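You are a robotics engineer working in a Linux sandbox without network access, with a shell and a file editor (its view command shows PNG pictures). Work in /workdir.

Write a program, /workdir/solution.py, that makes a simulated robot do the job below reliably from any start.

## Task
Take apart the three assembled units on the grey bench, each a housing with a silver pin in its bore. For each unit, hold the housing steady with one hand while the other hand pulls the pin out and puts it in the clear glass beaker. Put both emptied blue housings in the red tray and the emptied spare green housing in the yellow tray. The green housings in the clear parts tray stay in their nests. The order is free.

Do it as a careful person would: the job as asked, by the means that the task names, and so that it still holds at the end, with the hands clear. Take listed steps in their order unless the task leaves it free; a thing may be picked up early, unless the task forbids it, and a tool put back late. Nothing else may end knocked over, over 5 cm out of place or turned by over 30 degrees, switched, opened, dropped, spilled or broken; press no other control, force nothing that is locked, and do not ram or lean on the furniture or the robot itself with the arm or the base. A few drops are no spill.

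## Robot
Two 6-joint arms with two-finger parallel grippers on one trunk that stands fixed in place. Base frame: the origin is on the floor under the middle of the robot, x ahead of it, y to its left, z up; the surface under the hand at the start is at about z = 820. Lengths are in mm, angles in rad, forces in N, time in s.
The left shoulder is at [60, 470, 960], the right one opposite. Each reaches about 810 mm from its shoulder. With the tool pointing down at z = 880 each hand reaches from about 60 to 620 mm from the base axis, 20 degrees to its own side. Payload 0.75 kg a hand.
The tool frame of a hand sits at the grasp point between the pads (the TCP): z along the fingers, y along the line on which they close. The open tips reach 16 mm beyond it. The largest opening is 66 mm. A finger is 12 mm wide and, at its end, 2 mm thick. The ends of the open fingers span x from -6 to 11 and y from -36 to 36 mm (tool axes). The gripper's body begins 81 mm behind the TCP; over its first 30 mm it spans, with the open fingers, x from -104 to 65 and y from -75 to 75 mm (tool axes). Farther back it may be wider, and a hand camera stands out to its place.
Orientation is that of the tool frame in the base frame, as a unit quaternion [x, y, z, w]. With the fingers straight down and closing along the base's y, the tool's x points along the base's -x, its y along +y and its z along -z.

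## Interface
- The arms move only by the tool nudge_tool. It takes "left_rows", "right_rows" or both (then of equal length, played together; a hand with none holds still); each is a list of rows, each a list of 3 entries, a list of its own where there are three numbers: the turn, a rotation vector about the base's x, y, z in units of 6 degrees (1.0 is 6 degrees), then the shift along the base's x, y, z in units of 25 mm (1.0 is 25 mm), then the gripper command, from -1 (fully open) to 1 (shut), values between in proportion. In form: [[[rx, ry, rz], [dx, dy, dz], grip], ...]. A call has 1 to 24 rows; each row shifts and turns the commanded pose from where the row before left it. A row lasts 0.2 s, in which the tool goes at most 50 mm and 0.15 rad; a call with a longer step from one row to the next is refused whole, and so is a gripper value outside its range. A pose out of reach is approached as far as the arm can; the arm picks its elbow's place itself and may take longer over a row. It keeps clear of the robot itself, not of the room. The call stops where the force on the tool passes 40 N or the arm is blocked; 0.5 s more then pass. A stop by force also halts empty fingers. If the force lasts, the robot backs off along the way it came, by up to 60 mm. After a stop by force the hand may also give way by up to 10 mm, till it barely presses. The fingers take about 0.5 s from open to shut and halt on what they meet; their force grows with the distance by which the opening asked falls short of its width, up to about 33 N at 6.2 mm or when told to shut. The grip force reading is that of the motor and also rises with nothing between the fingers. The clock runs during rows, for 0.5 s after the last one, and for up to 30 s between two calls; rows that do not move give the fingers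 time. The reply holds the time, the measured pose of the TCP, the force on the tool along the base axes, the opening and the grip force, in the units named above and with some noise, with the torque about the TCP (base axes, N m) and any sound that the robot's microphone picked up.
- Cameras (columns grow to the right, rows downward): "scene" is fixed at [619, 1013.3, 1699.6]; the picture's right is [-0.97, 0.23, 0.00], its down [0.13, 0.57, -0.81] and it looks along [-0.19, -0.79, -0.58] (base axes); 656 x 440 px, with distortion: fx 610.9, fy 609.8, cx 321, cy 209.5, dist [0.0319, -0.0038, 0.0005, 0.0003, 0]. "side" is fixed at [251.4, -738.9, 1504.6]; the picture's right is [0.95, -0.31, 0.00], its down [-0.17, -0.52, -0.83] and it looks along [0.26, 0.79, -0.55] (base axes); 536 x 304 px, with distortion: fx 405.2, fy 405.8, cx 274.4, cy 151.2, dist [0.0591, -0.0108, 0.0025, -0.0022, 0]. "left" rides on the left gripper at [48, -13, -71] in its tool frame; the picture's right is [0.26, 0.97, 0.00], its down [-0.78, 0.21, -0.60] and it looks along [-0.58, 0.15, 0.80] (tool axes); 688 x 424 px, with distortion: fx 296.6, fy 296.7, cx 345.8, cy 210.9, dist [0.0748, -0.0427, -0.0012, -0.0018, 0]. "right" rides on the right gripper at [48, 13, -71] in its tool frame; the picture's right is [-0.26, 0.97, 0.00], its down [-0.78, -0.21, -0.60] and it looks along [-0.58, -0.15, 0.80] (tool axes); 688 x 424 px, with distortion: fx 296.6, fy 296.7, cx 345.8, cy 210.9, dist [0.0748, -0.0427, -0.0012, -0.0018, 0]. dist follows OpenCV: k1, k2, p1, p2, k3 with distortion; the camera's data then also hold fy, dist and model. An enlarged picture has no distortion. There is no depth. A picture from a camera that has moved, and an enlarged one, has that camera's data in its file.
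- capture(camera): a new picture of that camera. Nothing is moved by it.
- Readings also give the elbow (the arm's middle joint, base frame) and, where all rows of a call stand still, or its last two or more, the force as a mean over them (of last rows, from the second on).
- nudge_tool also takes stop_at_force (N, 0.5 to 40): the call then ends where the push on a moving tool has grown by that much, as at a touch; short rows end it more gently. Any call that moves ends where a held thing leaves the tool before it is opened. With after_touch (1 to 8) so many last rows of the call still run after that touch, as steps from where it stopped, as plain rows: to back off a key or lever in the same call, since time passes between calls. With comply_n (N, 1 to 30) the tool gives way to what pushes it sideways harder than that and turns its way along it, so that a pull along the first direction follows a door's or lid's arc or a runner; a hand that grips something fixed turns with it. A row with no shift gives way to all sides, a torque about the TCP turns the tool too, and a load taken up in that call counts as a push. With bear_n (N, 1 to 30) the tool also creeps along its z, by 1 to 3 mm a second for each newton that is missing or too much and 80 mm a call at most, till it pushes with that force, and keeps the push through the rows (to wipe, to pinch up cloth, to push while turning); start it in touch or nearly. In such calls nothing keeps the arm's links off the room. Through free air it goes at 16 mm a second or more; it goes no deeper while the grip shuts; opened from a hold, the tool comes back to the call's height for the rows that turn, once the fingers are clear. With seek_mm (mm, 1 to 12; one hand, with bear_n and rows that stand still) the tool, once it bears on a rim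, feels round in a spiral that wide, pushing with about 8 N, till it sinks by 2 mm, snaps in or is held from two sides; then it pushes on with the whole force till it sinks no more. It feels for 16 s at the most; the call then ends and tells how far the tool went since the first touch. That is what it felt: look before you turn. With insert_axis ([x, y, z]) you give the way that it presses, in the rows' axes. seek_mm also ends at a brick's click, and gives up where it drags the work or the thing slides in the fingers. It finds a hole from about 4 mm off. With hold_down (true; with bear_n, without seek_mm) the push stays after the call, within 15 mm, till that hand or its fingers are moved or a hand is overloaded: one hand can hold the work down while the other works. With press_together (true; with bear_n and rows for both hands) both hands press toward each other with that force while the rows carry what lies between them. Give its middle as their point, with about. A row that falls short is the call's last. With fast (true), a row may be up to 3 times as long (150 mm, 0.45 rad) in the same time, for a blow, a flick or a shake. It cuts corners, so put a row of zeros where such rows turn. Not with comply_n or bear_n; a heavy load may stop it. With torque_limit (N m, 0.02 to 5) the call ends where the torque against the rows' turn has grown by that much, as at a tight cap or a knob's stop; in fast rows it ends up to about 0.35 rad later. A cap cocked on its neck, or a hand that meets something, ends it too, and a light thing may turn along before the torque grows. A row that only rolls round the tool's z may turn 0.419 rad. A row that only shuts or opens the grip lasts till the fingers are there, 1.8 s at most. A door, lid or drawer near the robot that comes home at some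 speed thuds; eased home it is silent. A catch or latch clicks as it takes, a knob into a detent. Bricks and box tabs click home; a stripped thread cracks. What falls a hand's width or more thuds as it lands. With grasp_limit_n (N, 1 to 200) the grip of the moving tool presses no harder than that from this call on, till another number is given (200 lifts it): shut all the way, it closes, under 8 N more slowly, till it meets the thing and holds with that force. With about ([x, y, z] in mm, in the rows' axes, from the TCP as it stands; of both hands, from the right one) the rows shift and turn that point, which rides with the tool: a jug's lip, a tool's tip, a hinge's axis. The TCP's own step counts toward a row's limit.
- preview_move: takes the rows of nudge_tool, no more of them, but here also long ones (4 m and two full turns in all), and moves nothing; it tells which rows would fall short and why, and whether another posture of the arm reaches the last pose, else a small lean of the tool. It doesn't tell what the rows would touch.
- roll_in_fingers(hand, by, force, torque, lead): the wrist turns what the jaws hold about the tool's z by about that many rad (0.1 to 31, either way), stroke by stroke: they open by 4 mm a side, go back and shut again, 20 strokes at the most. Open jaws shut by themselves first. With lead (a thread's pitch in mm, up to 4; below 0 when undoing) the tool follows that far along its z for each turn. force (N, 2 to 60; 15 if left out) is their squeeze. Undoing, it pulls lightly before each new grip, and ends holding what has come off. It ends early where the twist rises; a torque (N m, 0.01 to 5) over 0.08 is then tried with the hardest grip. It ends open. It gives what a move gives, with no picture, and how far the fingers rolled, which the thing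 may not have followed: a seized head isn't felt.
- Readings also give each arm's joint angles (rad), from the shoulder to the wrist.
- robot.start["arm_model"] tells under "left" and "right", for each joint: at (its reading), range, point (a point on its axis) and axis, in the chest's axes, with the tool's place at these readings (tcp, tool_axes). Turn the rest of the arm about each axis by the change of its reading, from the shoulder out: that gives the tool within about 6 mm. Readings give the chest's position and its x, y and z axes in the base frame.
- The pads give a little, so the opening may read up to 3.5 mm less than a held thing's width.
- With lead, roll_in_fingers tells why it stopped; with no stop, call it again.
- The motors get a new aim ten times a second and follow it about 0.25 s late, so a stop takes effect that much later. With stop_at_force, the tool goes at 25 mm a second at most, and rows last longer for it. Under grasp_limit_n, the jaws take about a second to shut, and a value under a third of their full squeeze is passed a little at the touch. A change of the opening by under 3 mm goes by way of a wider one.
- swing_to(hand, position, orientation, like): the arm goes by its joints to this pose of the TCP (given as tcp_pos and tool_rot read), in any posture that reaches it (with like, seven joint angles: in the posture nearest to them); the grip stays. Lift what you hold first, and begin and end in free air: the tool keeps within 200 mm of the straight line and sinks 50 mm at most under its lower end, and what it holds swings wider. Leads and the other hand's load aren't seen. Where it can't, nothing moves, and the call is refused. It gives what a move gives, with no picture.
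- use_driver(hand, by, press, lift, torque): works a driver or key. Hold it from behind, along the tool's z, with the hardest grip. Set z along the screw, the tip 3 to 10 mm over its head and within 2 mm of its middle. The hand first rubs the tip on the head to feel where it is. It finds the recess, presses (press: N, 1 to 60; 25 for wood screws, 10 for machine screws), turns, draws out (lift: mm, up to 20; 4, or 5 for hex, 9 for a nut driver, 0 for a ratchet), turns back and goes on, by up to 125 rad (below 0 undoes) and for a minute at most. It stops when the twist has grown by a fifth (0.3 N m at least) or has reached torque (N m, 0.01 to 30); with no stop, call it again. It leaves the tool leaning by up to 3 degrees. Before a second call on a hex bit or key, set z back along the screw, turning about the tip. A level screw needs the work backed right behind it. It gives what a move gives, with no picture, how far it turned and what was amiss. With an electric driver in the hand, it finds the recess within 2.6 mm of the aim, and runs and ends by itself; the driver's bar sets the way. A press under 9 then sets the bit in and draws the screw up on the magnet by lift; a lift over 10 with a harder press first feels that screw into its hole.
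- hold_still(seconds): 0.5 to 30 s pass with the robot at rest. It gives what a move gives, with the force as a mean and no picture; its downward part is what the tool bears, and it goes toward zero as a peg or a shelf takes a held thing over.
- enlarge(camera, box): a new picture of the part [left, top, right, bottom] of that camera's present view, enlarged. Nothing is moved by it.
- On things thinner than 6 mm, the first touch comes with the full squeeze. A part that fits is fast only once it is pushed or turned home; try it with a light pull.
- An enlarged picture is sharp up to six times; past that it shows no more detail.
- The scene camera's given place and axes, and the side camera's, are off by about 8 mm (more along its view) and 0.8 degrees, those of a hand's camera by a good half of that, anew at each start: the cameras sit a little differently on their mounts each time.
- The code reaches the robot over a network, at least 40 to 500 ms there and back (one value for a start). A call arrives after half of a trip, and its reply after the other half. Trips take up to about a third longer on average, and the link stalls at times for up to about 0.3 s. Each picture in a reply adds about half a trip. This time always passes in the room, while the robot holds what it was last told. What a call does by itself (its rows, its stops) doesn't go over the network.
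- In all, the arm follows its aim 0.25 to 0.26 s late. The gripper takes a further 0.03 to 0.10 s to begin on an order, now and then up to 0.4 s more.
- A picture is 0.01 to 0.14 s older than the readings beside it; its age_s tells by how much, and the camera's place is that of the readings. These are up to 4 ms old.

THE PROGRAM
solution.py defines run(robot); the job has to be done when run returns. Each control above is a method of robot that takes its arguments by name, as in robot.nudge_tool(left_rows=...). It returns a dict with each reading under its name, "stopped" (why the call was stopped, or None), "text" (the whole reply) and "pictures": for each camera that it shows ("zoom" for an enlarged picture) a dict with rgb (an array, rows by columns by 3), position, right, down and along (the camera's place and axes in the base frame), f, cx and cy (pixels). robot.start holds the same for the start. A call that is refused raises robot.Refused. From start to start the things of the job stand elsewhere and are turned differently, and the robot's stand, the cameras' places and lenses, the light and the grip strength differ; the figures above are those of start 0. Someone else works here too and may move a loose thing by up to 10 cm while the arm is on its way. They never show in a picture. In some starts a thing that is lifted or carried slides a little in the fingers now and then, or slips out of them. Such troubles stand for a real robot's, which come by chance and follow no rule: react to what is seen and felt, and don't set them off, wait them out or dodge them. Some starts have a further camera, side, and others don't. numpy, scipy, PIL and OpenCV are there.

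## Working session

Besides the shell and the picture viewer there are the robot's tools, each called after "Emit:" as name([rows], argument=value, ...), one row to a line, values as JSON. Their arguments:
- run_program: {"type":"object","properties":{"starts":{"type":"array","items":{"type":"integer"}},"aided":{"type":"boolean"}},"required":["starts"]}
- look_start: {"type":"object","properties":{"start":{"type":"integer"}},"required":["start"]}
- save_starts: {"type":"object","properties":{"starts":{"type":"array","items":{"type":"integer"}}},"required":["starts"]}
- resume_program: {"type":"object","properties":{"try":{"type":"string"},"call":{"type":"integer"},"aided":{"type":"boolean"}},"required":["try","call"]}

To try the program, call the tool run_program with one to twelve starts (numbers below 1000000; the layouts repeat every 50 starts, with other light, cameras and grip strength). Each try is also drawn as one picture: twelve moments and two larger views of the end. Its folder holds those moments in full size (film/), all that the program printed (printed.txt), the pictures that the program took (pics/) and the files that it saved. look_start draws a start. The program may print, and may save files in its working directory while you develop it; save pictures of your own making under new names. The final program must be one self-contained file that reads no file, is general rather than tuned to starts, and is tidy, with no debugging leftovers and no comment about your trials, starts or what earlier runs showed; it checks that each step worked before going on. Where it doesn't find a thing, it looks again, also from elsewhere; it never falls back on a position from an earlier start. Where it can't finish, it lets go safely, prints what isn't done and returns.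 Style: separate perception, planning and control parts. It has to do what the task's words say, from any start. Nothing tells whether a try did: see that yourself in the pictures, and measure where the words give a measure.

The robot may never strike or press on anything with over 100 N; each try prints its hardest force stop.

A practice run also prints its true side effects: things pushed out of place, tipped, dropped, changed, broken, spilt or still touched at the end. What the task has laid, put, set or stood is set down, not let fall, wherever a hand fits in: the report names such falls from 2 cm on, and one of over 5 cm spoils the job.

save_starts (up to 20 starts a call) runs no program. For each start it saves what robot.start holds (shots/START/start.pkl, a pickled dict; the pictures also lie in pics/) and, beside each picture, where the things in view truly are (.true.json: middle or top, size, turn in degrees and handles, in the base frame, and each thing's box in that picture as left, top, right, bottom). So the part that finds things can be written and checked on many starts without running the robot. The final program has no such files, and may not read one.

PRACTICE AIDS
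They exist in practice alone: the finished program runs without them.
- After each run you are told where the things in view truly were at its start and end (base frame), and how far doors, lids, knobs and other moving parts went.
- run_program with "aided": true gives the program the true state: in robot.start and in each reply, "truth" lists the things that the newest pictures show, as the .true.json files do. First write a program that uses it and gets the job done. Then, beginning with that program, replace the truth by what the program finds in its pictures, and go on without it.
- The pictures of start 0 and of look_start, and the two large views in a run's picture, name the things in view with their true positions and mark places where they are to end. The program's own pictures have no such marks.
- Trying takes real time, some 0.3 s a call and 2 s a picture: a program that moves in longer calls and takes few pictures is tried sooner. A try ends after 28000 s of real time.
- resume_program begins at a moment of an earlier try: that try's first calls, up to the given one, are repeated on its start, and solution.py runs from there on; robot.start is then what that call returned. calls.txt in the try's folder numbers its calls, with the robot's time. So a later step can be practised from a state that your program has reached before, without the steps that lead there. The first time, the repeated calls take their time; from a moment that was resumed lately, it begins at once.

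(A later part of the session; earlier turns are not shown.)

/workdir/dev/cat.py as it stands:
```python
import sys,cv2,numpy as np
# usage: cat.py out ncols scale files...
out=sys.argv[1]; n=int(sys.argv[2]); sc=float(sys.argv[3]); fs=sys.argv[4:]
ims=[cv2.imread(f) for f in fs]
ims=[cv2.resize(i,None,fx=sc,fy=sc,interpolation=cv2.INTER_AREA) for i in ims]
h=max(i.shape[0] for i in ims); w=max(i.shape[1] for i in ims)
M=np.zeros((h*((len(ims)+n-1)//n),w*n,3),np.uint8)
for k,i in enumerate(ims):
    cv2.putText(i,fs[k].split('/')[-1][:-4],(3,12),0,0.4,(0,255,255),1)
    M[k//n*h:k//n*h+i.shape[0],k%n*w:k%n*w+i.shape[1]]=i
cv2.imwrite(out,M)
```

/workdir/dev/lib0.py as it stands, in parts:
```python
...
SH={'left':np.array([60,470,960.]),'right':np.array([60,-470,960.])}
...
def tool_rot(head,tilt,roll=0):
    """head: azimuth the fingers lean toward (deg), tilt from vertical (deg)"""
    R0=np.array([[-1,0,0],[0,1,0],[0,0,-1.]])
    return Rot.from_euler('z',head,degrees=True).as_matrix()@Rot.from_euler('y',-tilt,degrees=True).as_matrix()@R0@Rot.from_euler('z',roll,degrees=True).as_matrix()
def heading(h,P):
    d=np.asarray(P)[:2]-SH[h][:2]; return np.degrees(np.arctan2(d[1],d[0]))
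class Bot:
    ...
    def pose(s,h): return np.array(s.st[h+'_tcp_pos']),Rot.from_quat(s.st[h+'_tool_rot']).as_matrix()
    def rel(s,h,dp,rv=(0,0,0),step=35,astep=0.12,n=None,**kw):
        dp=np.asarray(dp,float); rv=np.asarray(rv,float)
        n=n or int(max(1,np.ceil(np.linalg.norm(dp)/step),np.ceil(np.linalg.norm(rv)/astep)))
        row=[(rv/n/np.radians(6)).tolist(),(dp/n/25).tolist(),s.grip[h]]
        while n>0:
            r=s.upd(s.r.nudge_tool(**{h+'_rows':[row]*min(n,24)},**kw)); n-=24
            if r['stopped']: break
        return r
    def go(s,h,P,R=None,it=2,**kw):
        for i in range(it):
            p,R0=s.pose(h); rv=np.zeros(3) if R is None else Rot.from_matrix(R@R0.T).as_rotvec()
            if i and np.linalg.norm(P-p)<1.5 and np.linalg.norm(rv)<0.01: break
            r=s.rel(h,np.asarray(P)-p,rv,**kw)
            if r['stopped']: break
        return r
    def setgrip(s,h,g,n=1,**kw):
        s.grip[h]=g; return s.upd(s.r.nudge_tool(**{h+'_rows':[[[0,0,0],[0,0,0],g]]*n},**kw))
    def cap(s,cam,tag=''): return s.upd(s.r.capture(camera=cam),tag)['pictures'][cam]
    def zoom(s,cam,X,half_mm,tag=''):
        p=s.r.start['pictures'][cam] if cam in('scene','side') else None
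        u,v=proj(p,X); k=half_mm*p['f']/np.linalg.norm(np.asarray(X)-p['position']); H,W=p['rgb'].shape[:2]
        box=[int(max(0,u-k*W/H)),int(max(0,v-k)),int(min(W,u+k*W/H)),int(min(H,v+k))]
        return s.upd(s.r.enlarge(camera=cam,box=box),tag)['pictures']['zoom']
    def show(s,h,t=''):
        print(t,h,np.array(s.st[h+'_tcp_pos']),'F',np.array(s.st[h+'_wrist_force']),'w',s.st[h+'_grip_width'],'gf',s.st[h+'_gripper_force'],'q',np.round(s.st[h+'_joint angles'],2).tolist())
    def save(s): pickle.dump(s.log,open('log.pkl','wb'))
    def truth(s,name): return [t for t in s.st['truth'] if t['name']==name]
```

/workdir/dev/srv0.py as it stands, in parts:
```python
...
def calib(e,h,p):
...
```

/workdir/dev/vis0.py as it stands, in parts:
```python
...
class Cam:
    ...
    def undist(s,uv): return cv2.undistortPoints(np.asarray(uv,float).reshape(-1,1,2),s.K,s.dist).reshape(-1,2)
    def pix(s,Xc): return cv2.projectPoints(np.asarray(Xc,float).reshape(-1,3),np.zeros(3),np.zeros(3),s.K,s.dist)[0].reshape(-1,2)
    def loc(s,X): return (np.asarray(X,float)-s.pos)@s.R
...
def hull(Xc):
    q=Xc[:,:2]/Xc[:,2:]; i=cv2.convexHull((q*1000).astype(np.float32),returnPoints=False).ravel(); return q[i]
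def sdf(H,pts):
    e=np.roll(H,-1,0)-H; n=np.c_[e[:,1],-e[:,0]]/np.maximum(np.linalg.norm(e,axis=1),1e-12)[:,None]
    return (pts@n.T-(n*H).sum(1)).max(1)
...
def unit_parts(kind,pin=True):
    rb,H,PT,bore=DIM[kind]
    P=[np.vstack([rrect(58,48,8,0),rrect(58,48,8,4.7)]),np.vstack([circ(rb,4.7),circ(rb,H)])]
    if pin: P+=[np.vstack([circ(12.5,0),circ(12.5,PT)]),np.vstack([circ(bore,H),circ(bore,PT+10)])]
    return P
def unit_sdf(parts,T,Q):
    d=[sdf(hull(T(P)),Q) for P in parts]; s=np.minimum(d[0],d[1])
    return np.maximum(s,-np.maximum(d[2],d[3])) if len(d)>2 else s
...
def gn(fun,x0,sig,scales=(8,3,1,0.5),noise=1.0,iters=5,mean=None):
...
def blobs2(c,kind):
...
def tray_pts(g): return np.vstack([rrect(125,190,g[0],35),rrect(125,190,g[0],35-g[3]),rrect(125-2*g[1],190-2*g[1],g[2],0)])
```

```bash
cd /workdir; cat > dev/srv1.py <<'E'
KIND={'bearing housing':'blue','spare bearing housing':'green','reject tray':'red','hold tray':'yellow'}
def arm_error(b,h):
    c=Cam(b.cap(h,'err')); tcp,Rt=b.pose(h); c.pos=tcp+Rt@b.mount[h][0]; c.R=Rt@b.mount[h][1]; obs=[]; B={k:blobs2(c,k) for k in KIND.values()}
    for t in b.st['truth']:
        if t['name'] not in KIND or t['centre'][2]>850: continue
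        kind=KIND[t['name']]; U=np.array([*t['centre'][:2],820.]); X=c.loc(U+[0,0,10]); tray='tray' in t['name']
        if X[2]<60 or not B[kind] or abs(X[0]/X[2])>1.3 or abs(X[1]/X[2])>0.8: continue
        uv=c.pix(X)[0]; bl=min(B[kind],key=lambda b:np.linalg.norm(b[0]-uv)-(b[2]**.5 if tray else 0))
        if np.linalg.norm(bl[0]-uv)>c.f*(90 if tray else 45)/X[2]+12: continue
        Rz=Rot.from_euler('z',t['yaw'],degrees=True).as_matrix()
        obs.append(([P@Rz.T+U for P in ([tray_pts([12,5.5,14,1])] if tray else unit_parts(kind))],c.undist(bl[1][::2]),kind))
    def res(x):
        dR=Rot.from_rotvec(np.radians(x[:3])).as_matrix(); T=lambda P:(P-(tcp+x[3:]+dR@(c.pos-tcp)))@dR@c.R
        return np.concatenate([(unit_sdf(P,T,Q) if len(P)>1 else sdf(hull(T(P[0])),Q))*c.f for P,Q,k in obs])
    x,r,C=gn(res,np.zeros(6),[4,4,4,10,10,10],(20,6,2,1),noise=1.5)
    print('err',h,x,np.median(abs(r)).round(2),''.join(o[2][0] for o in obs)); b.err[h]=x
def tip_to(b,h,P,R,along=16,**kw):
    """put the middle of the fingertips at the true point P"""
    x=b.err[h]; dR=Rot.from_rotvec(np.radians(x[:3])).as_matrix()
    return b.go(h,np.asarray(P,float)-R@[3.7,0,along]-x[3:],dR.T@R,**kw)
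def tip(b,h):
    x=b.err[h]; p,R=b.pose(h); return p+x[3:]+Rot.from_rotvec(np.radians(x[:3])).as_matrix()@R@[3.7,0,16]
def pins(b,tag=''):
    b.cap('scene'); print(tag,[(t['name'][:5],[int(v) for v in t['centre']],t['tilt']) for t in b.st['truth'] if ('pin' in t['name'] or 'beaker' in t['name'])])
def width(w): return 1-w/33
E
cat > dev/e4.py <<'E'
def run(robot):
    b=Bot(robot); b.err={}
    try:
        b.mount={h:calib(robot.start,h,robot.start['pictures'][h]) for h in SH}
        T=robot.start['truth']; Bk=np.array([*b.truth('lab beaker')[0]['centre'][:2],820.])
        us=sorted([np.array([*t['centre'][:2],820.]) for t in T if t['name']=='aluminium pin'],key=lambda u:u[1])
        h='right'; b.go('left',np.array([230,330,1050.]),it=1)
        b.go(h,np.array([us[0][0]-30,us[0][1]+50,1000]),tool_rot(40,5),it=1); arm_error(b,h)
        for k,U in enumerate(us):
            R=tool_rot(heading(h,Bk),10)
            b.grip[h]=-1
            tip_to(b,h,U+[0,0,130],R,it=1); tip_to(b,h,U+[0,0,57-14],R,it=3,step=20); print('tip',tip(b,h)-U); b.cap(h,'pre')
            b.setgrip(h,1); b.show(h,'shut'); pins(b)
            tip_to(b,h,U+[0,0,170],R,it=1,step=20); b.cap(h,'held'); pins(b,'held'); print('tip',tip(b,h))
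            tip_to(b,h,Bk+[0,0,160],R,it=2,step=20); b.cap(h,'over'); pins(b,'over'); print('tip',tip(b,h))
            tip_to(b,h,Bk+[0,0,110],R,it=2,step=10); b.cap(h,'in'); b.zoom('scene',Bk+[0,0,70],90)
            if k==1:
                for j in range(10):
                    r=b.rel(h,[0,0,-5],n=2,stop_at_force=6); b.show(h); print('   tip',tip(b,h)-Bk)
                    if r['stopped']: break
                b.cap(h,'deep'); b.zoom('scene',Bk+[0,0,70],90)
            pins(b,'before release')
            r=b.setgrip(h,width(32)); b.show(h,'open'); print([l for l in r['text'].split('\n') if not l.startswith(h)]); pins(b,'after'); b.zoom('scene',Bk+[0,0,70],90)
            tip_to(b,h,Bk+[0,0,170],R,it=1,step=15)
    finally: b.save()
E
cat dev/lib0.py dev/vis0.py dev/srv0.py dev/srv1.py dev/e4.py > solution.py
```

```text
(no output)
```

Emit:
run_program(starts=[12], aided=true)

```text
start 12: the program ran to its end; ended at 44 s after 52 calls; force stops 0; side effects: none; picture: runs/007_start12/film.png
truly, at the start (base frame, mm): bearing housing middle [360.0, -150.0, 831.0], turned -90.0 degrees; aluminium pin middle [360.0, -150.0, 848.0], turned -90.0 degrees; lab beaker middle [491.0, -45.0, 867.0], turned -174.0 degrees; bearing housing middle [360.0, -20.0, 831.0], turned -90.0 degrees; aluminium pin middle [360.0, -20.0, 848.0], turned -90.0 degrees; spare bearing housing middle [360.0, 110.0, 830.0], turned -90.0 degrees; short aluminium pin middle [360.0, 110.0, 844.0], turned -90.0 degrees; reject tray middle [583.0, -185.0, 837.0], turned 75.0 degrees; hold tray middle [515.0, 175.0, 837.0], turned 6.0 degrees; inspect button middle [555.0, 312.0, 880.0], slid to -0.0 (shut 0.0, open 4.0); laptop power plug middle [540.0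, -347.0, 865.0], turned 90.0 degrees
truly, at the end (base frame, mm): bearing housing middle [358.0, -151.0, 831.0], turned -90.0 degrees; aluminium pin middle [490.0, -44.0, 852.0], turned -92.0 degrees; lab beaker middle [491.0, -45.0, 867.0], turned -174.0 degrees; bearing housing middle [358.0, -22.0, 831.0], turned -90.0 degrees; aluminium pin middle [493.0, -44.0, 909.0], turned -92.0 degrees; spare bearing housing middle [360.0, 110.0, 830.0], turned -90.0 degrees; short aluminium pin middle [360.0, 110.0, 844.0], turned -90.0 degrees; reject tray middle [583.0, -185.0, 837.0], turned 75.0 degrees; hold tray middle [515.0, 175.0, 837.0], turned 6.0 degrees; bearing housing middle [772.0, 19.0, 897.0], turned -90.0 degrees; laptop power plug middle [540.0, -347.0, 865.0], turned 90.0 degrees; bearing housing middle [772.0, 99.0, 897.0], turned -90.0 degrees; bearing housing middle [772.0, 179.0, 897.0], turned -91.0 degrees; inspect button middle [555.0, 312.0, 880.0], slid to -0.0 (shut 0.0, open 4.0); recipe dial middle [555.0, 367.0, 880.0], turned to -45.0 degrees (shut -45.0, open 45.0); beacon switch middle [555.0, 422.0, 880.0], turned to 90.0 degrees (shut 0.0, open 90.0)
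truly, parts that move: inspect button slides from 0 (shut) to 4 (open) mm: -0 at the start, -0 to -0 on the way, -0 at the end; recipe dial turns from -45 (shut) to 45 (open) degrees: -45 at the start, -45 to -45 on the way, -45 at the end; beacon switch turns from 0 (shut) to 90 (open) degrees: 90 at the start, 90 to 90 on the way, 90 at the end; camera switch turns from 0 (shut) to 90 (open) degrees: 90 at the start, 90 to 90 on the way, 90 at the end
, 848], 0), ('short', [360, 110, 844], 0)]
open right [491.8 -48.9 939.9] F [12.4 11.6  4.2] w 31.6 gf 0.0 q [0.75, 0.98, 0.0, 0.4, 0.06, 1.63, 0.1]
['time: 22.8', 'left_tcp_pos: [227.1, 333.1, 1054.0]', 'left_tool_rot: [-0.001, 1.0, 0.002, -0.003]', 'left_wrist_force: [3.0, -3.6, -0.5]', 'left_mean force: [2.78, -3.12, 0.5]', 'left_ft_torque: [0.12, 0.09, 0.02]', 'left_grip_width: 66.0', 'left_gripper_force: 0.1', 'left_joint angles: [0.684, -0.469, 0.0, 2.042, 0.002, 1.576, 0.686]', 'left_elbow: [-2.5, 520.2, 1255.3]', 'chest position: [-0.0, 0.0, 960.0]', 'chest axes: [[1.0, 0.0, 0.0], [0.0, 1.0, 0.0], [0.0, 0.0, 1.0]]']
after [('alumi', [490, -44, 852], 0), ('lab b', [491, -45, 867], 0), ('alumi', [360, -20, 848], 0), ('short', [360, 110, 844], 0)]
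tip [-2.27  0.63 41.32]
shut right [358.4 -22.7 880.2] F [-6.  -7.5  1.5] w 23.9 gf 32.9 q [0.97, 0.62, 0.0, 1.27, 0.04, 1.1, 0.28]
 [('alumi', [490, -44, 852], 0), ('lab b', [491, -45, 867], 0), ('alumi', [358, -18, 849], 1), ('short', [360, 110, 844], 0)]
held [('alumi', [490, -44, 852], 0), ('lab b', [491, -45, 867], 0), ('alumi', [363, -17, 960], 3), ('short', [360, 110, 844], 0)]
tip [362.09 -18.17 971.06]
over [('alumi', [490, -44, 852], 0), ('lab b', [491, -45, 867], 0), ('alumi', [467, -41, 981], 2), ('short', [360, 110, 844], 0)]
tip [466.65 -43.26 993.7 ]
STOP stopped in row 2 (right hand): the force on the tool changed by as much as was asked; the commanded pose now lies on the row's line, as far along as the tool got
 right [492.2 -47.2 953.1] F [-11.6 -11.4  -3.1] w 23.8 gf 33.0 q [0.75, 1.01, 0.0, 0.29, 0.07, 1.69, 0.1]
   tip [  1.24   1.09 114.31]
before release [('alumi', [490, -44, 852], 0), ('lab b', [491, -45, 867], 0), ('alumi', [492, -42, 921], 1), ('short', [360, 110, 844], 0)]
open right [491.8 -47.7 954.8] F [-9.6 -7.7  0.2] w 31.8 gf 0.0 q [0.75, 1.02, 0.0, 0.26, 0.07, 1.71, 0.1]
['time: 42.7', 'left_tcp_pos: [227.2, 333.1, 1054.6]', 'left_tool_rot: [-0.002, 1.0, 0.0, -0.002]', 'left_wrist_force: [-1.6, 0.8, -2.9]', 'left_mean force: [-2.2, 1.01, -2.67]', 'left_ft_torque: [-0.05, -0.2, 0.02]', 'left_grip_width: 66.0', 'left_gripper_force: 0.1', 'left_joint angles: [0.684, -0.471, 0.0, 2.042, 0.002, 1.574, 0.686]', 'left_elbow: [-5.3, 521.6, 1254.0]', 'chest position: [-0.0, 0.0, 960.0]', 'chest axes: [[1.0, 0.0, 0.0], [0.0, 1.0, 0.0], [0.0, 0.0, 1.0]]']
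after [('alumi', [490, -44, 852], 0), ('lab b', [491, -45, 867], 0), ('alumi', [493, -44, 909], 0), ('short', [360, 110, 844], 0)]
```

```bash
cd /workdir; R=runs/007_start12; cut -c1-200 $R/printed.txt | head -14;  python3 dev/cat.py dev/m.png 3 0.7 $(ls $R/pics/*png | grep -v "000_\|scene" | sed -n '2,7p;10p;13p;14p')
```

```text
calib left [ 2.2  -0.34 -3.46 -0.04  0.26 -0.05] 0.0998247171057831
calib right [ 5.76  4.15 -0.96  0.17  0.84  0.22] 0.15491043378610875
err right [-2.02 -4.38  6.14  0.64  3.83 -2.38] 0.5 bbry
tip [-1.51 -1.04 41.12]
shut right [ 358.6 -153.6  880. ] F [-4.8 -4.7  1.4] w 24.1 gf 33.0 q [0.79, 0.3, 0.0, 1.79, 0.07, 0.9, 0.08]
 [('alumi', [359, -149, 849], 1), ('lab b', [491, -45, 867], 0), ('alumi', [360, -20, 848], 0), ('short', [360, 110, 844], 0)]
held [('alumi', [361, -148, 958], 2), ('lab b', [491, -45, 867], 0), ('alumi', [360, -20, 848], 0), ('short', [360, 110, 844], 0)]
tip [ 358.46 -147.51  970.16]
over [('alumi', [479, -51, 976], 1), ('lab b', [491, -45, 867], 0), ('alumi', [360, -20, 848], 0), ('short', [360, 110, 844], 0)]
tip [477.9  -53.79 991.4 ]
before release [('alumi', [492, -44, 907], 1), ('lab b', [491, -45, 867], 0), ('alumi', [360, -20, 848], 0), ('short', [360, 110, 844], 0)]
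open right [491.8 -48.9 939.9] F [12.4 11.6  4.2] w 31.6 gf 0.0 q [0.75, 0.98, 0.0, 0.4, 0.06, 1.63, 0.1]
['time: 22.8', 'left_tcp_pos: [227.1, 333.1, 1054.0]', 'left_tool_rot: [-0.001, 1.0, 0.002, -0.003]', 'left_wrist_force: [3.0, -3.6, -0.5]', 'left_mean force: [2.78, -3.12, 0.5]', 'left_ft_torque: [0.
after [('alumi', [490, -44, 852], 0), ('lab b', [491, -45, 867], 0), ('alumi', [360, -20, 848], 0), ('short', [360, 110, 844], 0)]
```

View /workdir/dev/m.png

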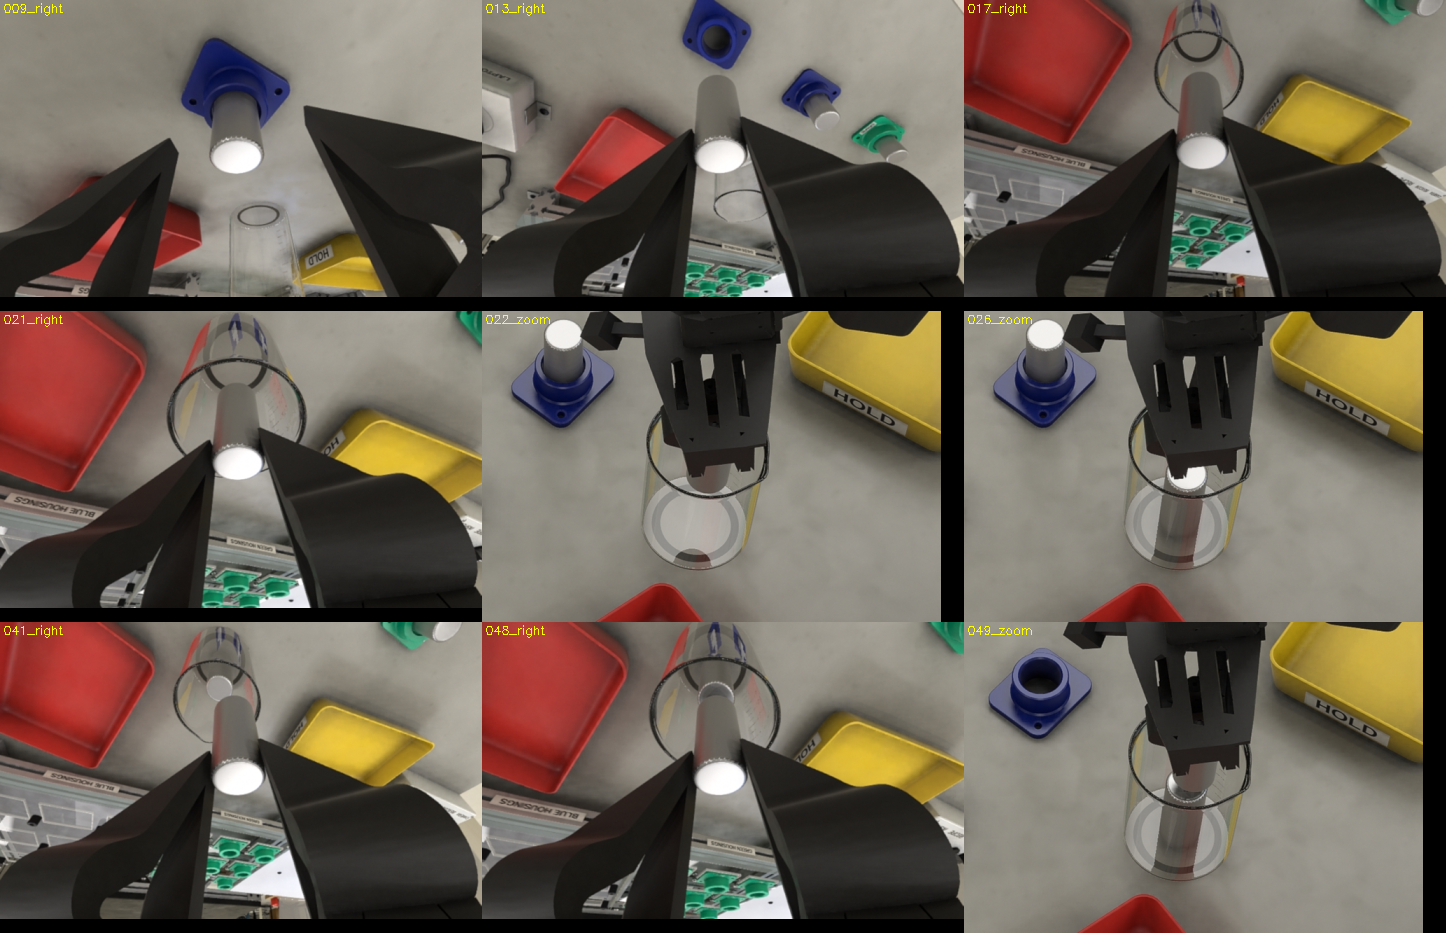

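```bash
cd /workdir; cat > dev/gmodel.py <<'E'
import numpy as np
def box(x,y,z): return np.array([[a,b,c] for a in x for b in y for c in z],float)
def hand_parts(side,w):
    """convex parts in the tool frame; side=+1 left"""
    P=[]
    for sg in (-1,1):
        sec=[(16.4,(-1.3,8.7),(0,1.7)),(-30,(-18,19),(4,24)),(-47,(-25,32),(6,26)),(-55,(-25,32),(6,26))]
        P.append(np.vstack([box(x,sg*(w/2+np.array(y)),[z]) for z,x,y in sec]))
        P.append(box((-17,23),sg*(w/2+np.array([6,26])),(-55,-72)))
    P.append(box((-17,23),(-75,75),(-70,-96)))
    P.append(np.vstack([box((-22,26),(-75,75),(-93,-98)),box((-30,36),(-30,30),(-93,-98))]))
    P.append(box((-36,16),(-20,20),(-82,-135)))
    P.append(box((-22,22),(-28,28),(-130,-215)))
    P.append(box((45,66),-side*15+np.array([-11,11]),(-67,-89)))
    P.append(box((20,50),-side*15+np.array([-4,4]),(-77,-86)))
    P.append(np.vstack([box([x],(-22,22),[z]) for x,z in ((-36,-113),(-36,-132),(-68,-135),(-104,-121),(-104,-114),(-95,-93),(-55,-110))]))
    return P
E
cat > dev/ov.py <<'E'
import sys; sys.path.insert(0,'dev')
from vis0 import *; from gmodel import *
L=pickle.load(open('runs/004_start4/log.pkl','rb')); Z=[e for e in L if 'zoom' in e['pictures']]
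obs=[]
for k,tips in ((0,((254,402),(376,400))),(4,None)):
    e=Z[k]; obs.append((Cam(e['pictures']['zoom']),np.array(e['left_tcp_pos']),Rot.from_quat(e['left_tool_rot']).as_matrix(),e['left_grip_width']))
dR=Rot.from_rotvec(np.radians([0.7,1.0,-4.6])).as_matrix()
for k,(c,p,R,w) in enumerate(obs):
    R=Rot.from_rotvec(obs[0][2]@np.radians([0.7,1.0,-4.6])).as_matrix()@R
    tip=c.pix(c.loc(p+R@[3.7,0,16.4]))[0]; want=np.array([(315,401),(311,401)][k]); X=c.loc(p)[2]
    sh=np.r_[(want-tip)*X/c.f,0]
    im=cv2.resize(c.rgb,None,fx=1.6,fy=1.6); im=np.clip(im*1.5,0,255).astype(np.uint8)
    for P in hand_parts(1,w):
        H=hull(c.loc(P@R.T+p)+sh); cv2.polylines(im,[(c.pix(np.c_[H,np.ones(len(H))])*1.6*16).astype(np.int32)],True,(255,0,0),1,cv2.LINE_AA,4)
    cv2.imwrite(f'dev/f{k}.png',im[:680,230:880,::-1])
E
python3 dev/ov.py;  python3 dev/cat.py dev/m.png 2 1 dev/f0.png dev/f1.png
```

```text
(no output)
```

View /workdir/dev/m.png

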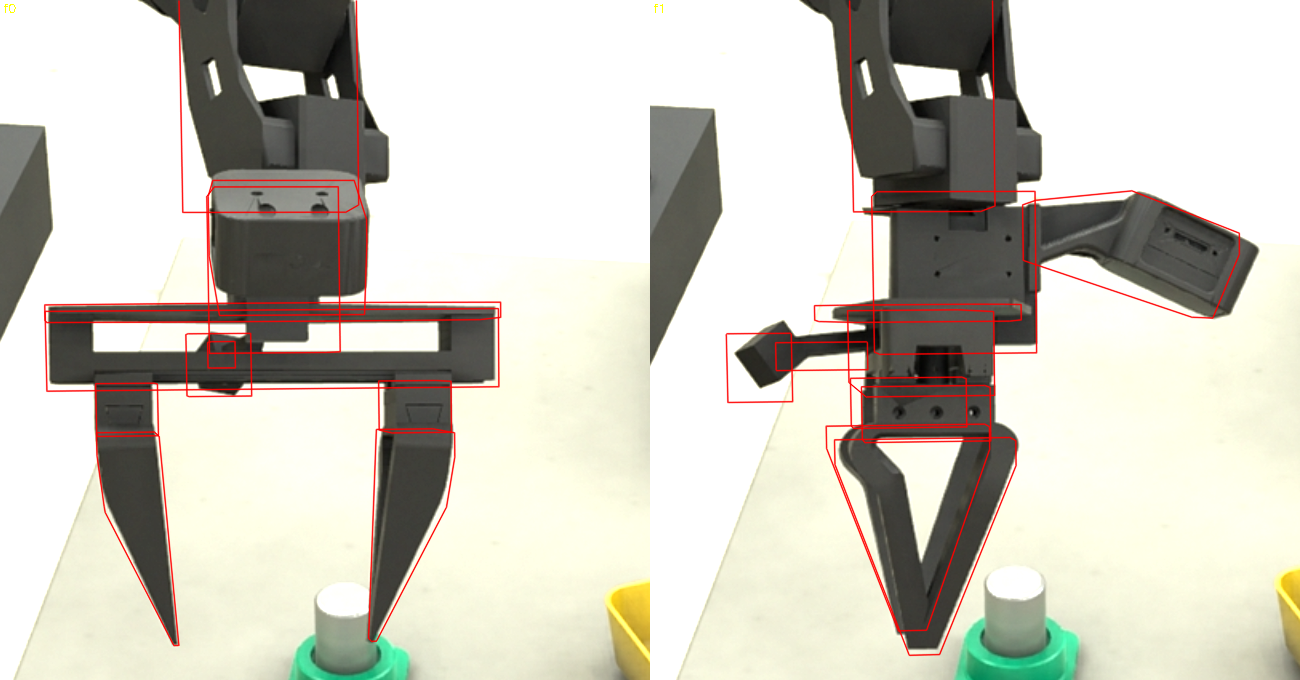

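```bash
cd /workdir; sed -i 's/(-104,-121),(-104,-114),(-95,-93)/(-106,-121),(-106,-114),(-96,-93)/; s/box((45,66)/box((43,65)/; s/box((-36,16)/box((-38,16)/; s/(-47,(-25,32),(6,26)),(-55,(-25,32),(6,26))/(-45,(-26,30),(6,26)),(-55,(-26,30),(6,26))/' dev/gmodel.py; cat > dev/two.py <<'E'
import sys; sys.path.insert(0,'dev')
from gmodel import *
from lib0 import tool_rot
from scipy.spatial import ConvexHull, cKDTree
def cloud(side,w,step=3):
    out=[]
    for P in hand_parts(side,w):
        h=ConvexHull(P)
        for tri in P[h.simplices]:
            n=int(np.linalg.norm(tri-np.roll(tri,1,0),axis=1).max()/step)+1
            a,b=np.meshgrid(np.arange(n+1),np.arange(n+1)); m=a+b<=n
            out.append(tri[0]+np.outer(a[m]/n,tri[1]-tri[0])+np.outer(b[m]/n,tri[2]-tri[0]))
    P=np.vstack(out); return P[np.unique(np.round(P/step),axis=0,return_index=True)[1]]
Hc=cloud(-1,36,4); Pc=cloud(1,45,4); tree=cKDTree(Hc); print(len(Hc))
def place(P,head,tilt,roll,z,along):
    R=tool_rot(head,tilt,roll); return R,np.array([0,0,z])-R@[3.7,0,along]
for hroll,proll in ((0,0),(180,0),(0,180)):
  for th in (40,45,50,55):
    R1,p1=place(Hc,90,th,hroll,16,12); low=(Hc@R1.T+p1)[Hc[:,2]<-40,2].min()
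    print(f'holder roll {hroll} tilt {th} pinroll {proll} low {low:.0f}',end=' | ')
    for rel in (180,150,210,130,230):
        row=[]
        for ph in (20,30,40,50):
            d=1e9
            for lift in (0,20,40):
                R2,p2=place(Pc,90+rel,ph,proll,42+lift,12); d=min(d,tree.query(((Pc[::3]@R2.T+p2)-p1)@R1,distance_upper_bound=40)[0].min())
            row.append(int(min(d,40)))
        print(rel,row,end=' ')
    print()
E
time python3 dev/two.py
```

```text
6755
holder roll 0 tilt 40 pinroll 0 low 37 | 180 [0, 0, 0, 1] 150 [0, 0, 0, 0] 210 [0, 0, 0, 0] 130 [0, 0, 0, 0] 230 [0, 0, 0, 0] 
holder roll 0 tilt 45 pinroll 0 low 29 | 180 [0, 0, 2, 3] 150 [0, 0, 1, 0] 210 [1, 0, 1, 0] 130 [0, 0, 0, 0] 230 [0, 0, 0, 1] 
holder roll 0 tilt 50 pinroll 0 low 20 | 180 [1, 1, 2, 2] 150 [0, 0, 0, 0] 210 [0, 1, 1, 1] 130 [0, 0, 1, 1] 230 [0, 0, 0, 0] 
holder roll 0 tilt 55 pinroll 0 low 11 | 180 [1, 3, 3, 3] 150 [0, 1, 1, 1] 210 [0, 2, 1, 1] 130 [0, 0, 1, 1] 230 [0, 0, 0, 1] 
holder roll 180 tilt 40 pinroll 0 low 32 | 180 [1, 1, 1, 2] 150 [0, 0, 0, 0] 210 [0, 0, 0, 0] 130 [0, 0, 0, 0] 230 [0, 0, 1, 0] 
holder roll 180 tilt 45 pinroll 0 low 20 | 180 [2, 2, 2, 2] 150 [0, 0, 0, 0] 210 [1, 1, 0, 1] 130 [0, 0, 0, 0] 230 [1, 0, 0, 0] 
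holder roll 180 tilt 50 pinroll 0 low 7 | 180 [3, 3, 2, 3] 150 [0, 1, 1, 1] 210 [1, 1, 1, 1] 130 [0, 0, 0, 1] 230 [1, 0, 0, 1] 
holder roll 180 tilt 55 pinroll 0 low -5 | 180 [4, 4, 4, 5] 150 [0, 1, 0, 0] 210 [1, 1, 1, 1] 130 [0, 0, 0, 0] 230 [0, 0, 1, 1] 
holder roll 0 tilt 40 pinroll 180 low 37 | 180 [0, 0, 0, 2] 150 [0, 0, 0, 0] 210 [0, 0, 0, 1] 130 [0, 0, 0, 0] 230 [0, 0, 0, 0] 
holder roll 0 tilt 45 pinroll 180 low 29 | 180 [0, 0, 2, 3] 150 [0, 0, 1, 1] 210 [0, 0, 0, 1] 130 [0, 0, 0, 0] 230 [0, 1, 0, 0] 
holder roll 0 tilt 50 pinroll 180 low 20 | 180 [1, 3, 3, 4] 150 [0, 0, 0, 1] 210 [0, 1, 0, 0] 130 [0, 0, 0, 0] 230 [1, 1, 0, 1] 
holder roll 0 tilt 55 pinroll 180 low 11 | 180 [1, 5, 5, 5] 150 [1, 0, 1, 0] 210 [1, 1, 1, 0] 130 [0, 0, 1, 0] 230 [0, 1, 1, 1] 
real	0m2.753s
user	0m2.833s
sys	0m0.113s
```

```bash
cd /workdir; python3 - <<'E'
src=open('dev/two.py').read().split("Hc=cloud")[0]
exec(src)
Pc=cloud(1,42,3)
for name,w,back,z in (('boss',40,0,10),('flange',48,18,4)):
  Hc=cloud(-1,w,3); tree=cKDTree(Hc)
  for hroll in (0,180):
   for th in (40,45,50):
    R1=tool_rot(90,th,hroll); p1=np.array([0,-back,z])-R1@[3.7,0,16]; low=(Hc@R1.T+p1)[Hc[:,2]<-40,2].min()
    print(f'{name} roll {hroll} tilt {th} low {low:.0f}',end=' | ')
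    for rel in (180,155,205,130,230):
        row=[]
        for ph in (20,30,40,50):
            d=1e9
            for lift in (0,20,40):
                R2=tool_rot(90+rel,ph); p2=np.array([0,0,38+lift])-R2@[3.7,0,14]; d=min(d,tree.query(((Pc[::3]@R2.T+p2)-p1)@R1,distance_upper_bound=40)[0].min())
            row.append(int(min(d,40)))
        print(rel,row,end=' ')
    print()
E
```

```text
boss roll 0 tilt 40 low 34 | 180 [0, 0, 0, 0] 155 [0, 0, 0, 0] 205 [0, 0, 0, 0] 130 [0, 0, 0, 0] 230 [0, 0, 0, 0] 
boss roll 0 tilt 45 low 25 | 180 [0, 0, 2, 2] 155 [0, 0, 0, 1] 205 [0, 0, 1, 1] 130 [0, 0, 0, 0] 230 [0, 0, 0, 0] 
boss roll 0 tilt 50 low 16 | 180 [0, 1, 4, 5] 155 [0, 0, 1, 1] 205 [0, 1, 0, 1] 130 [0, 0, 0, 0] 230 [0, 0, 0, 0] 
boss roll 180 tilt 40 low 29 | 180 [1, 1, 1, 2] 155 [0, 0, 0, 0] 205 [1, 0, 0, 0] 130 [0, 0, 0, 0] 230 [0, 0, 0, 0] 
boss roll 180 tilt 45 low 17 | 180 [3, 3, 3, 4] 155 [0, 0, 0, 0] 205 [0, 1, 0, 1] 130 [0, 0, 0, 0] 230 [0, 0, 0, 0] 
boss roll 180 tilt 50 low 4 | 180 [4, 5, 6, 6] 155 [1, 2, 2, 2] 205 [1, 2, 2, 1] 130 [0, 0, 1, 0] 230 [0, 0, 1, 1] 
flange roll 0 tilt 40 low 28 | 180 [0, 0, 15, 19] 155 [0, 0, 8, 13] 205 [0, 0, 9, 13] 130 [0, 1, 5, 9] 230 [0, 0, 6, 9] 
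flange roll 0 tilt 45 low 19 | 180 [0, 6, 21, 21] 155 [0, 2, 15, 15] 205 [0, 3, 15, 16] 130 [0, 2, 11, 11] 230 [0, 4, 13, 12] 
flange roll 0 tilt 50 low 10 | 180 [1, 18, 23, 24] 155 [0, 14, 17, 17] 205 [0, 14, 17, 17] 130 [3, 14, 13, 13] 230 [1, 13, 14, 14] 
flange roll 180 tilt 40 low 23 | 180 [17, 19, 20, 21] 155 [4, 10, 14, 15] 205 [13, 14, 14, 15] 130 [0, 0, 1, 5] 230 [10, 10, 11, 11] 
flange roll 180 tilt 45 low 11 | 180 [21, 22, 22, 23] 155 [12, 17, 17, 17] 205 [15, 16, 16, 17] 130 [0, 5, 9, 12] 230 [14, 14, 14, 13] 
flange roll 180 tilt 50 low -2 | 180 [23, 24, 24, 25] 155 [19, 19, 19, 19] 205 [17, 18, 18, 18] 130 [1, 11, 15, 15] 230 [16, 15, 15, 15] 
```

```bash
cd /workdir; cat > dev/jo.py <<'E'
import sys; sys.path.insert(0,'dev')
from vis0 import *
st=int(sys.argv[1]); D=pickle.load(open(f'dev/err_{st}.pkl','rb')); S=pickle.load(open(f'shots/{st}/start.pkl','rb'))
def jac(h,q):
    m=S['arm_model'][h]; R=np.eye(3); t=np.zeros(3); A=[];P=[]
    for j in (0,1,3,4,5,6):
        a=np.array(m['axis'][j]); p=np.array(m['point'][j]); A.append(R@a); P.append(R@p+t)
        Rj=Rot.from_rotvec(a/np.linalg.norm(a)*(q[j]-m['at'][j])).as_matrix(); t=t+R@(p-Rj@p); R=R@Rj
    tcp=R@m['tcp']+t; A=np.array(A); P=np.array(P)
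    return np.vstack([A.T,np.radians(np.cross(A,tcp-P)).T]),tcp+[0,0,960],R@np.array(m['tool_axes']).T
for h in ('left','right'):
    d=[x for x in D if x[0]==h and np.sqrt(np.diag(x[5]))[3:].max()<1.0]
    print(h,len(d),'fk err',np.abs([jac(h,x[1])[1]-x[2] for x in d]).max(0))
    I=np.eye(3);Z=np.zeros((3,3))
    models={'const':lambda x:np.eye(6),'joints':lambda x:jac(h,x[1])[0],'joints+t':lambda x:np.hstack([jac(h,x[1])[0],np.vstack([Z,I])]),
      'joints+tool':lambda x:np.hstack([jac(h,x[1])[0],np.vstack([Z,x[3]])]),
      'tool+base':lambda x:np.block([[I,x[3],Z,Z],[Z,Z,I,x[3]]]),
      'joints+t+tool':lambda x:np.hstack([jac(h,x[1])[0],np.vstack([Z,I]),np.block([[x[3],Z],[Z,x[3]]])])}
    for n,f in models.items():
        A=[];b=[]
        for x in d:
            W=np.linalg.cholesky(np.linalg.inv(x[5]*4+np.diag([.1,.1,.1,.3,.3,.3])**2)).T; A.append(W@f(x)); b.append(W@x[4])
        A=np.vstack(A); b=np.concatenate(b); p=np.linalg.solve(A.T@A+np.eye(A.shape[1])/8**2,A.T@b)
        r=np.array([x[4]-f(x)@p for x in d]); print(f'  {n:14s} chi {np.sqrt(np.mean((A@p-b)**2)):.2f} rms',r.std(0),'p',p.round(1))
E
python3 dev/jo.py 1
```

```text
left 19 fk err [0.51 0.53 0.61]
  const          chi 2.78 rms [0.42 0.47 0.28 1.03 1.96 2.15] p [ 0.3 -1.1 -2.2  2.  -7.4 -7.8]
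  joints         chi 2.65 rms [0.25 0.31 0.25 1.58 1.87 1.65] p [ 0.4  1.5 -0.7 -0.5 -1.  -1.8]
  joints+t       chi 2.19 rms [0.21 0.25 0.23 1.23 1.72 1.73] p [ -0.1   0.7  -1.4  -0.4   0.3  -2.4  -2.9  -3.7 -11. ]
  joints+tool    chi 1.36 rms [0.23 0.28 0.23 0.86 1.27 1.19] p [ 0.2  0.   0.2 -0.4 -0.8 -2.  -2.4 -3.   9. ]
  tool+base      chi 1.66 rms [0.28 0.28 0.22 1.12 1.66 1.2 ] p [-0.6 -1.2 -0.4  0.   0.8  1.9 -1.2 -1.3 -1.7 -4.4 -2.4  8.3]
  joints+t+tool  chi 1.17 rms [0.24 0.31 0.23 0.89 1.31 0.99] p [ 0.1  0.2 -0.  -0.4 -1.  -0.4 -2.5  2.7  1.2 -0.2  0.3  1.7 -3.8 -3.3 10.4]
right 20 fk err [0.65 0.63 0.76]
  const          chi 2.87 rms [0.35 0.37 0.37 1.74 2.05 1.45] p [-1.5 -4.6  2.3 -0.8  9.2 -0.7]
  joints         chi 1.30 rms [0.25 0.26 0.26 1.2  1.42 0.78] p [ 2.6  0.6 -0.5 -5.1 -1.3  1.4]
  joints+t       chi 1.05 rms [0.24 0.27 0.25 1.09 1.47 0.73] p [ 1.8  0.1 -0.1 -5.  -1.2  0.7 -4.   5.6 -1.6]
  joints+tool    chi 1.28 rms [0.25 0.26 0.28 1.15 1.41 0.79] p [ 2.6  0.6 -0.3 -5.1 -1.5  1.5 -0.7 -0.4 -1.1]
  tool+base      chi 2.09 rms [0.54 0.33 0.33 1.73 2.28 1.3 ] p [-1.7 -6.2  5.2 -0.4  1.   3.2 -2.6  6.4 -2.7 -3.8  1.2 -1.3]
  joints+t+tool  chi 1.03 rms [0.24 0.26 0.24 1.01 1.49 0.73] p [ 1.9  0.3 -0.3 -5.1 -1.1  0.8 -4.2  5.2 -3.6 -0.  -0.1  0.  -0.4 -0.8 -1.9]
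```

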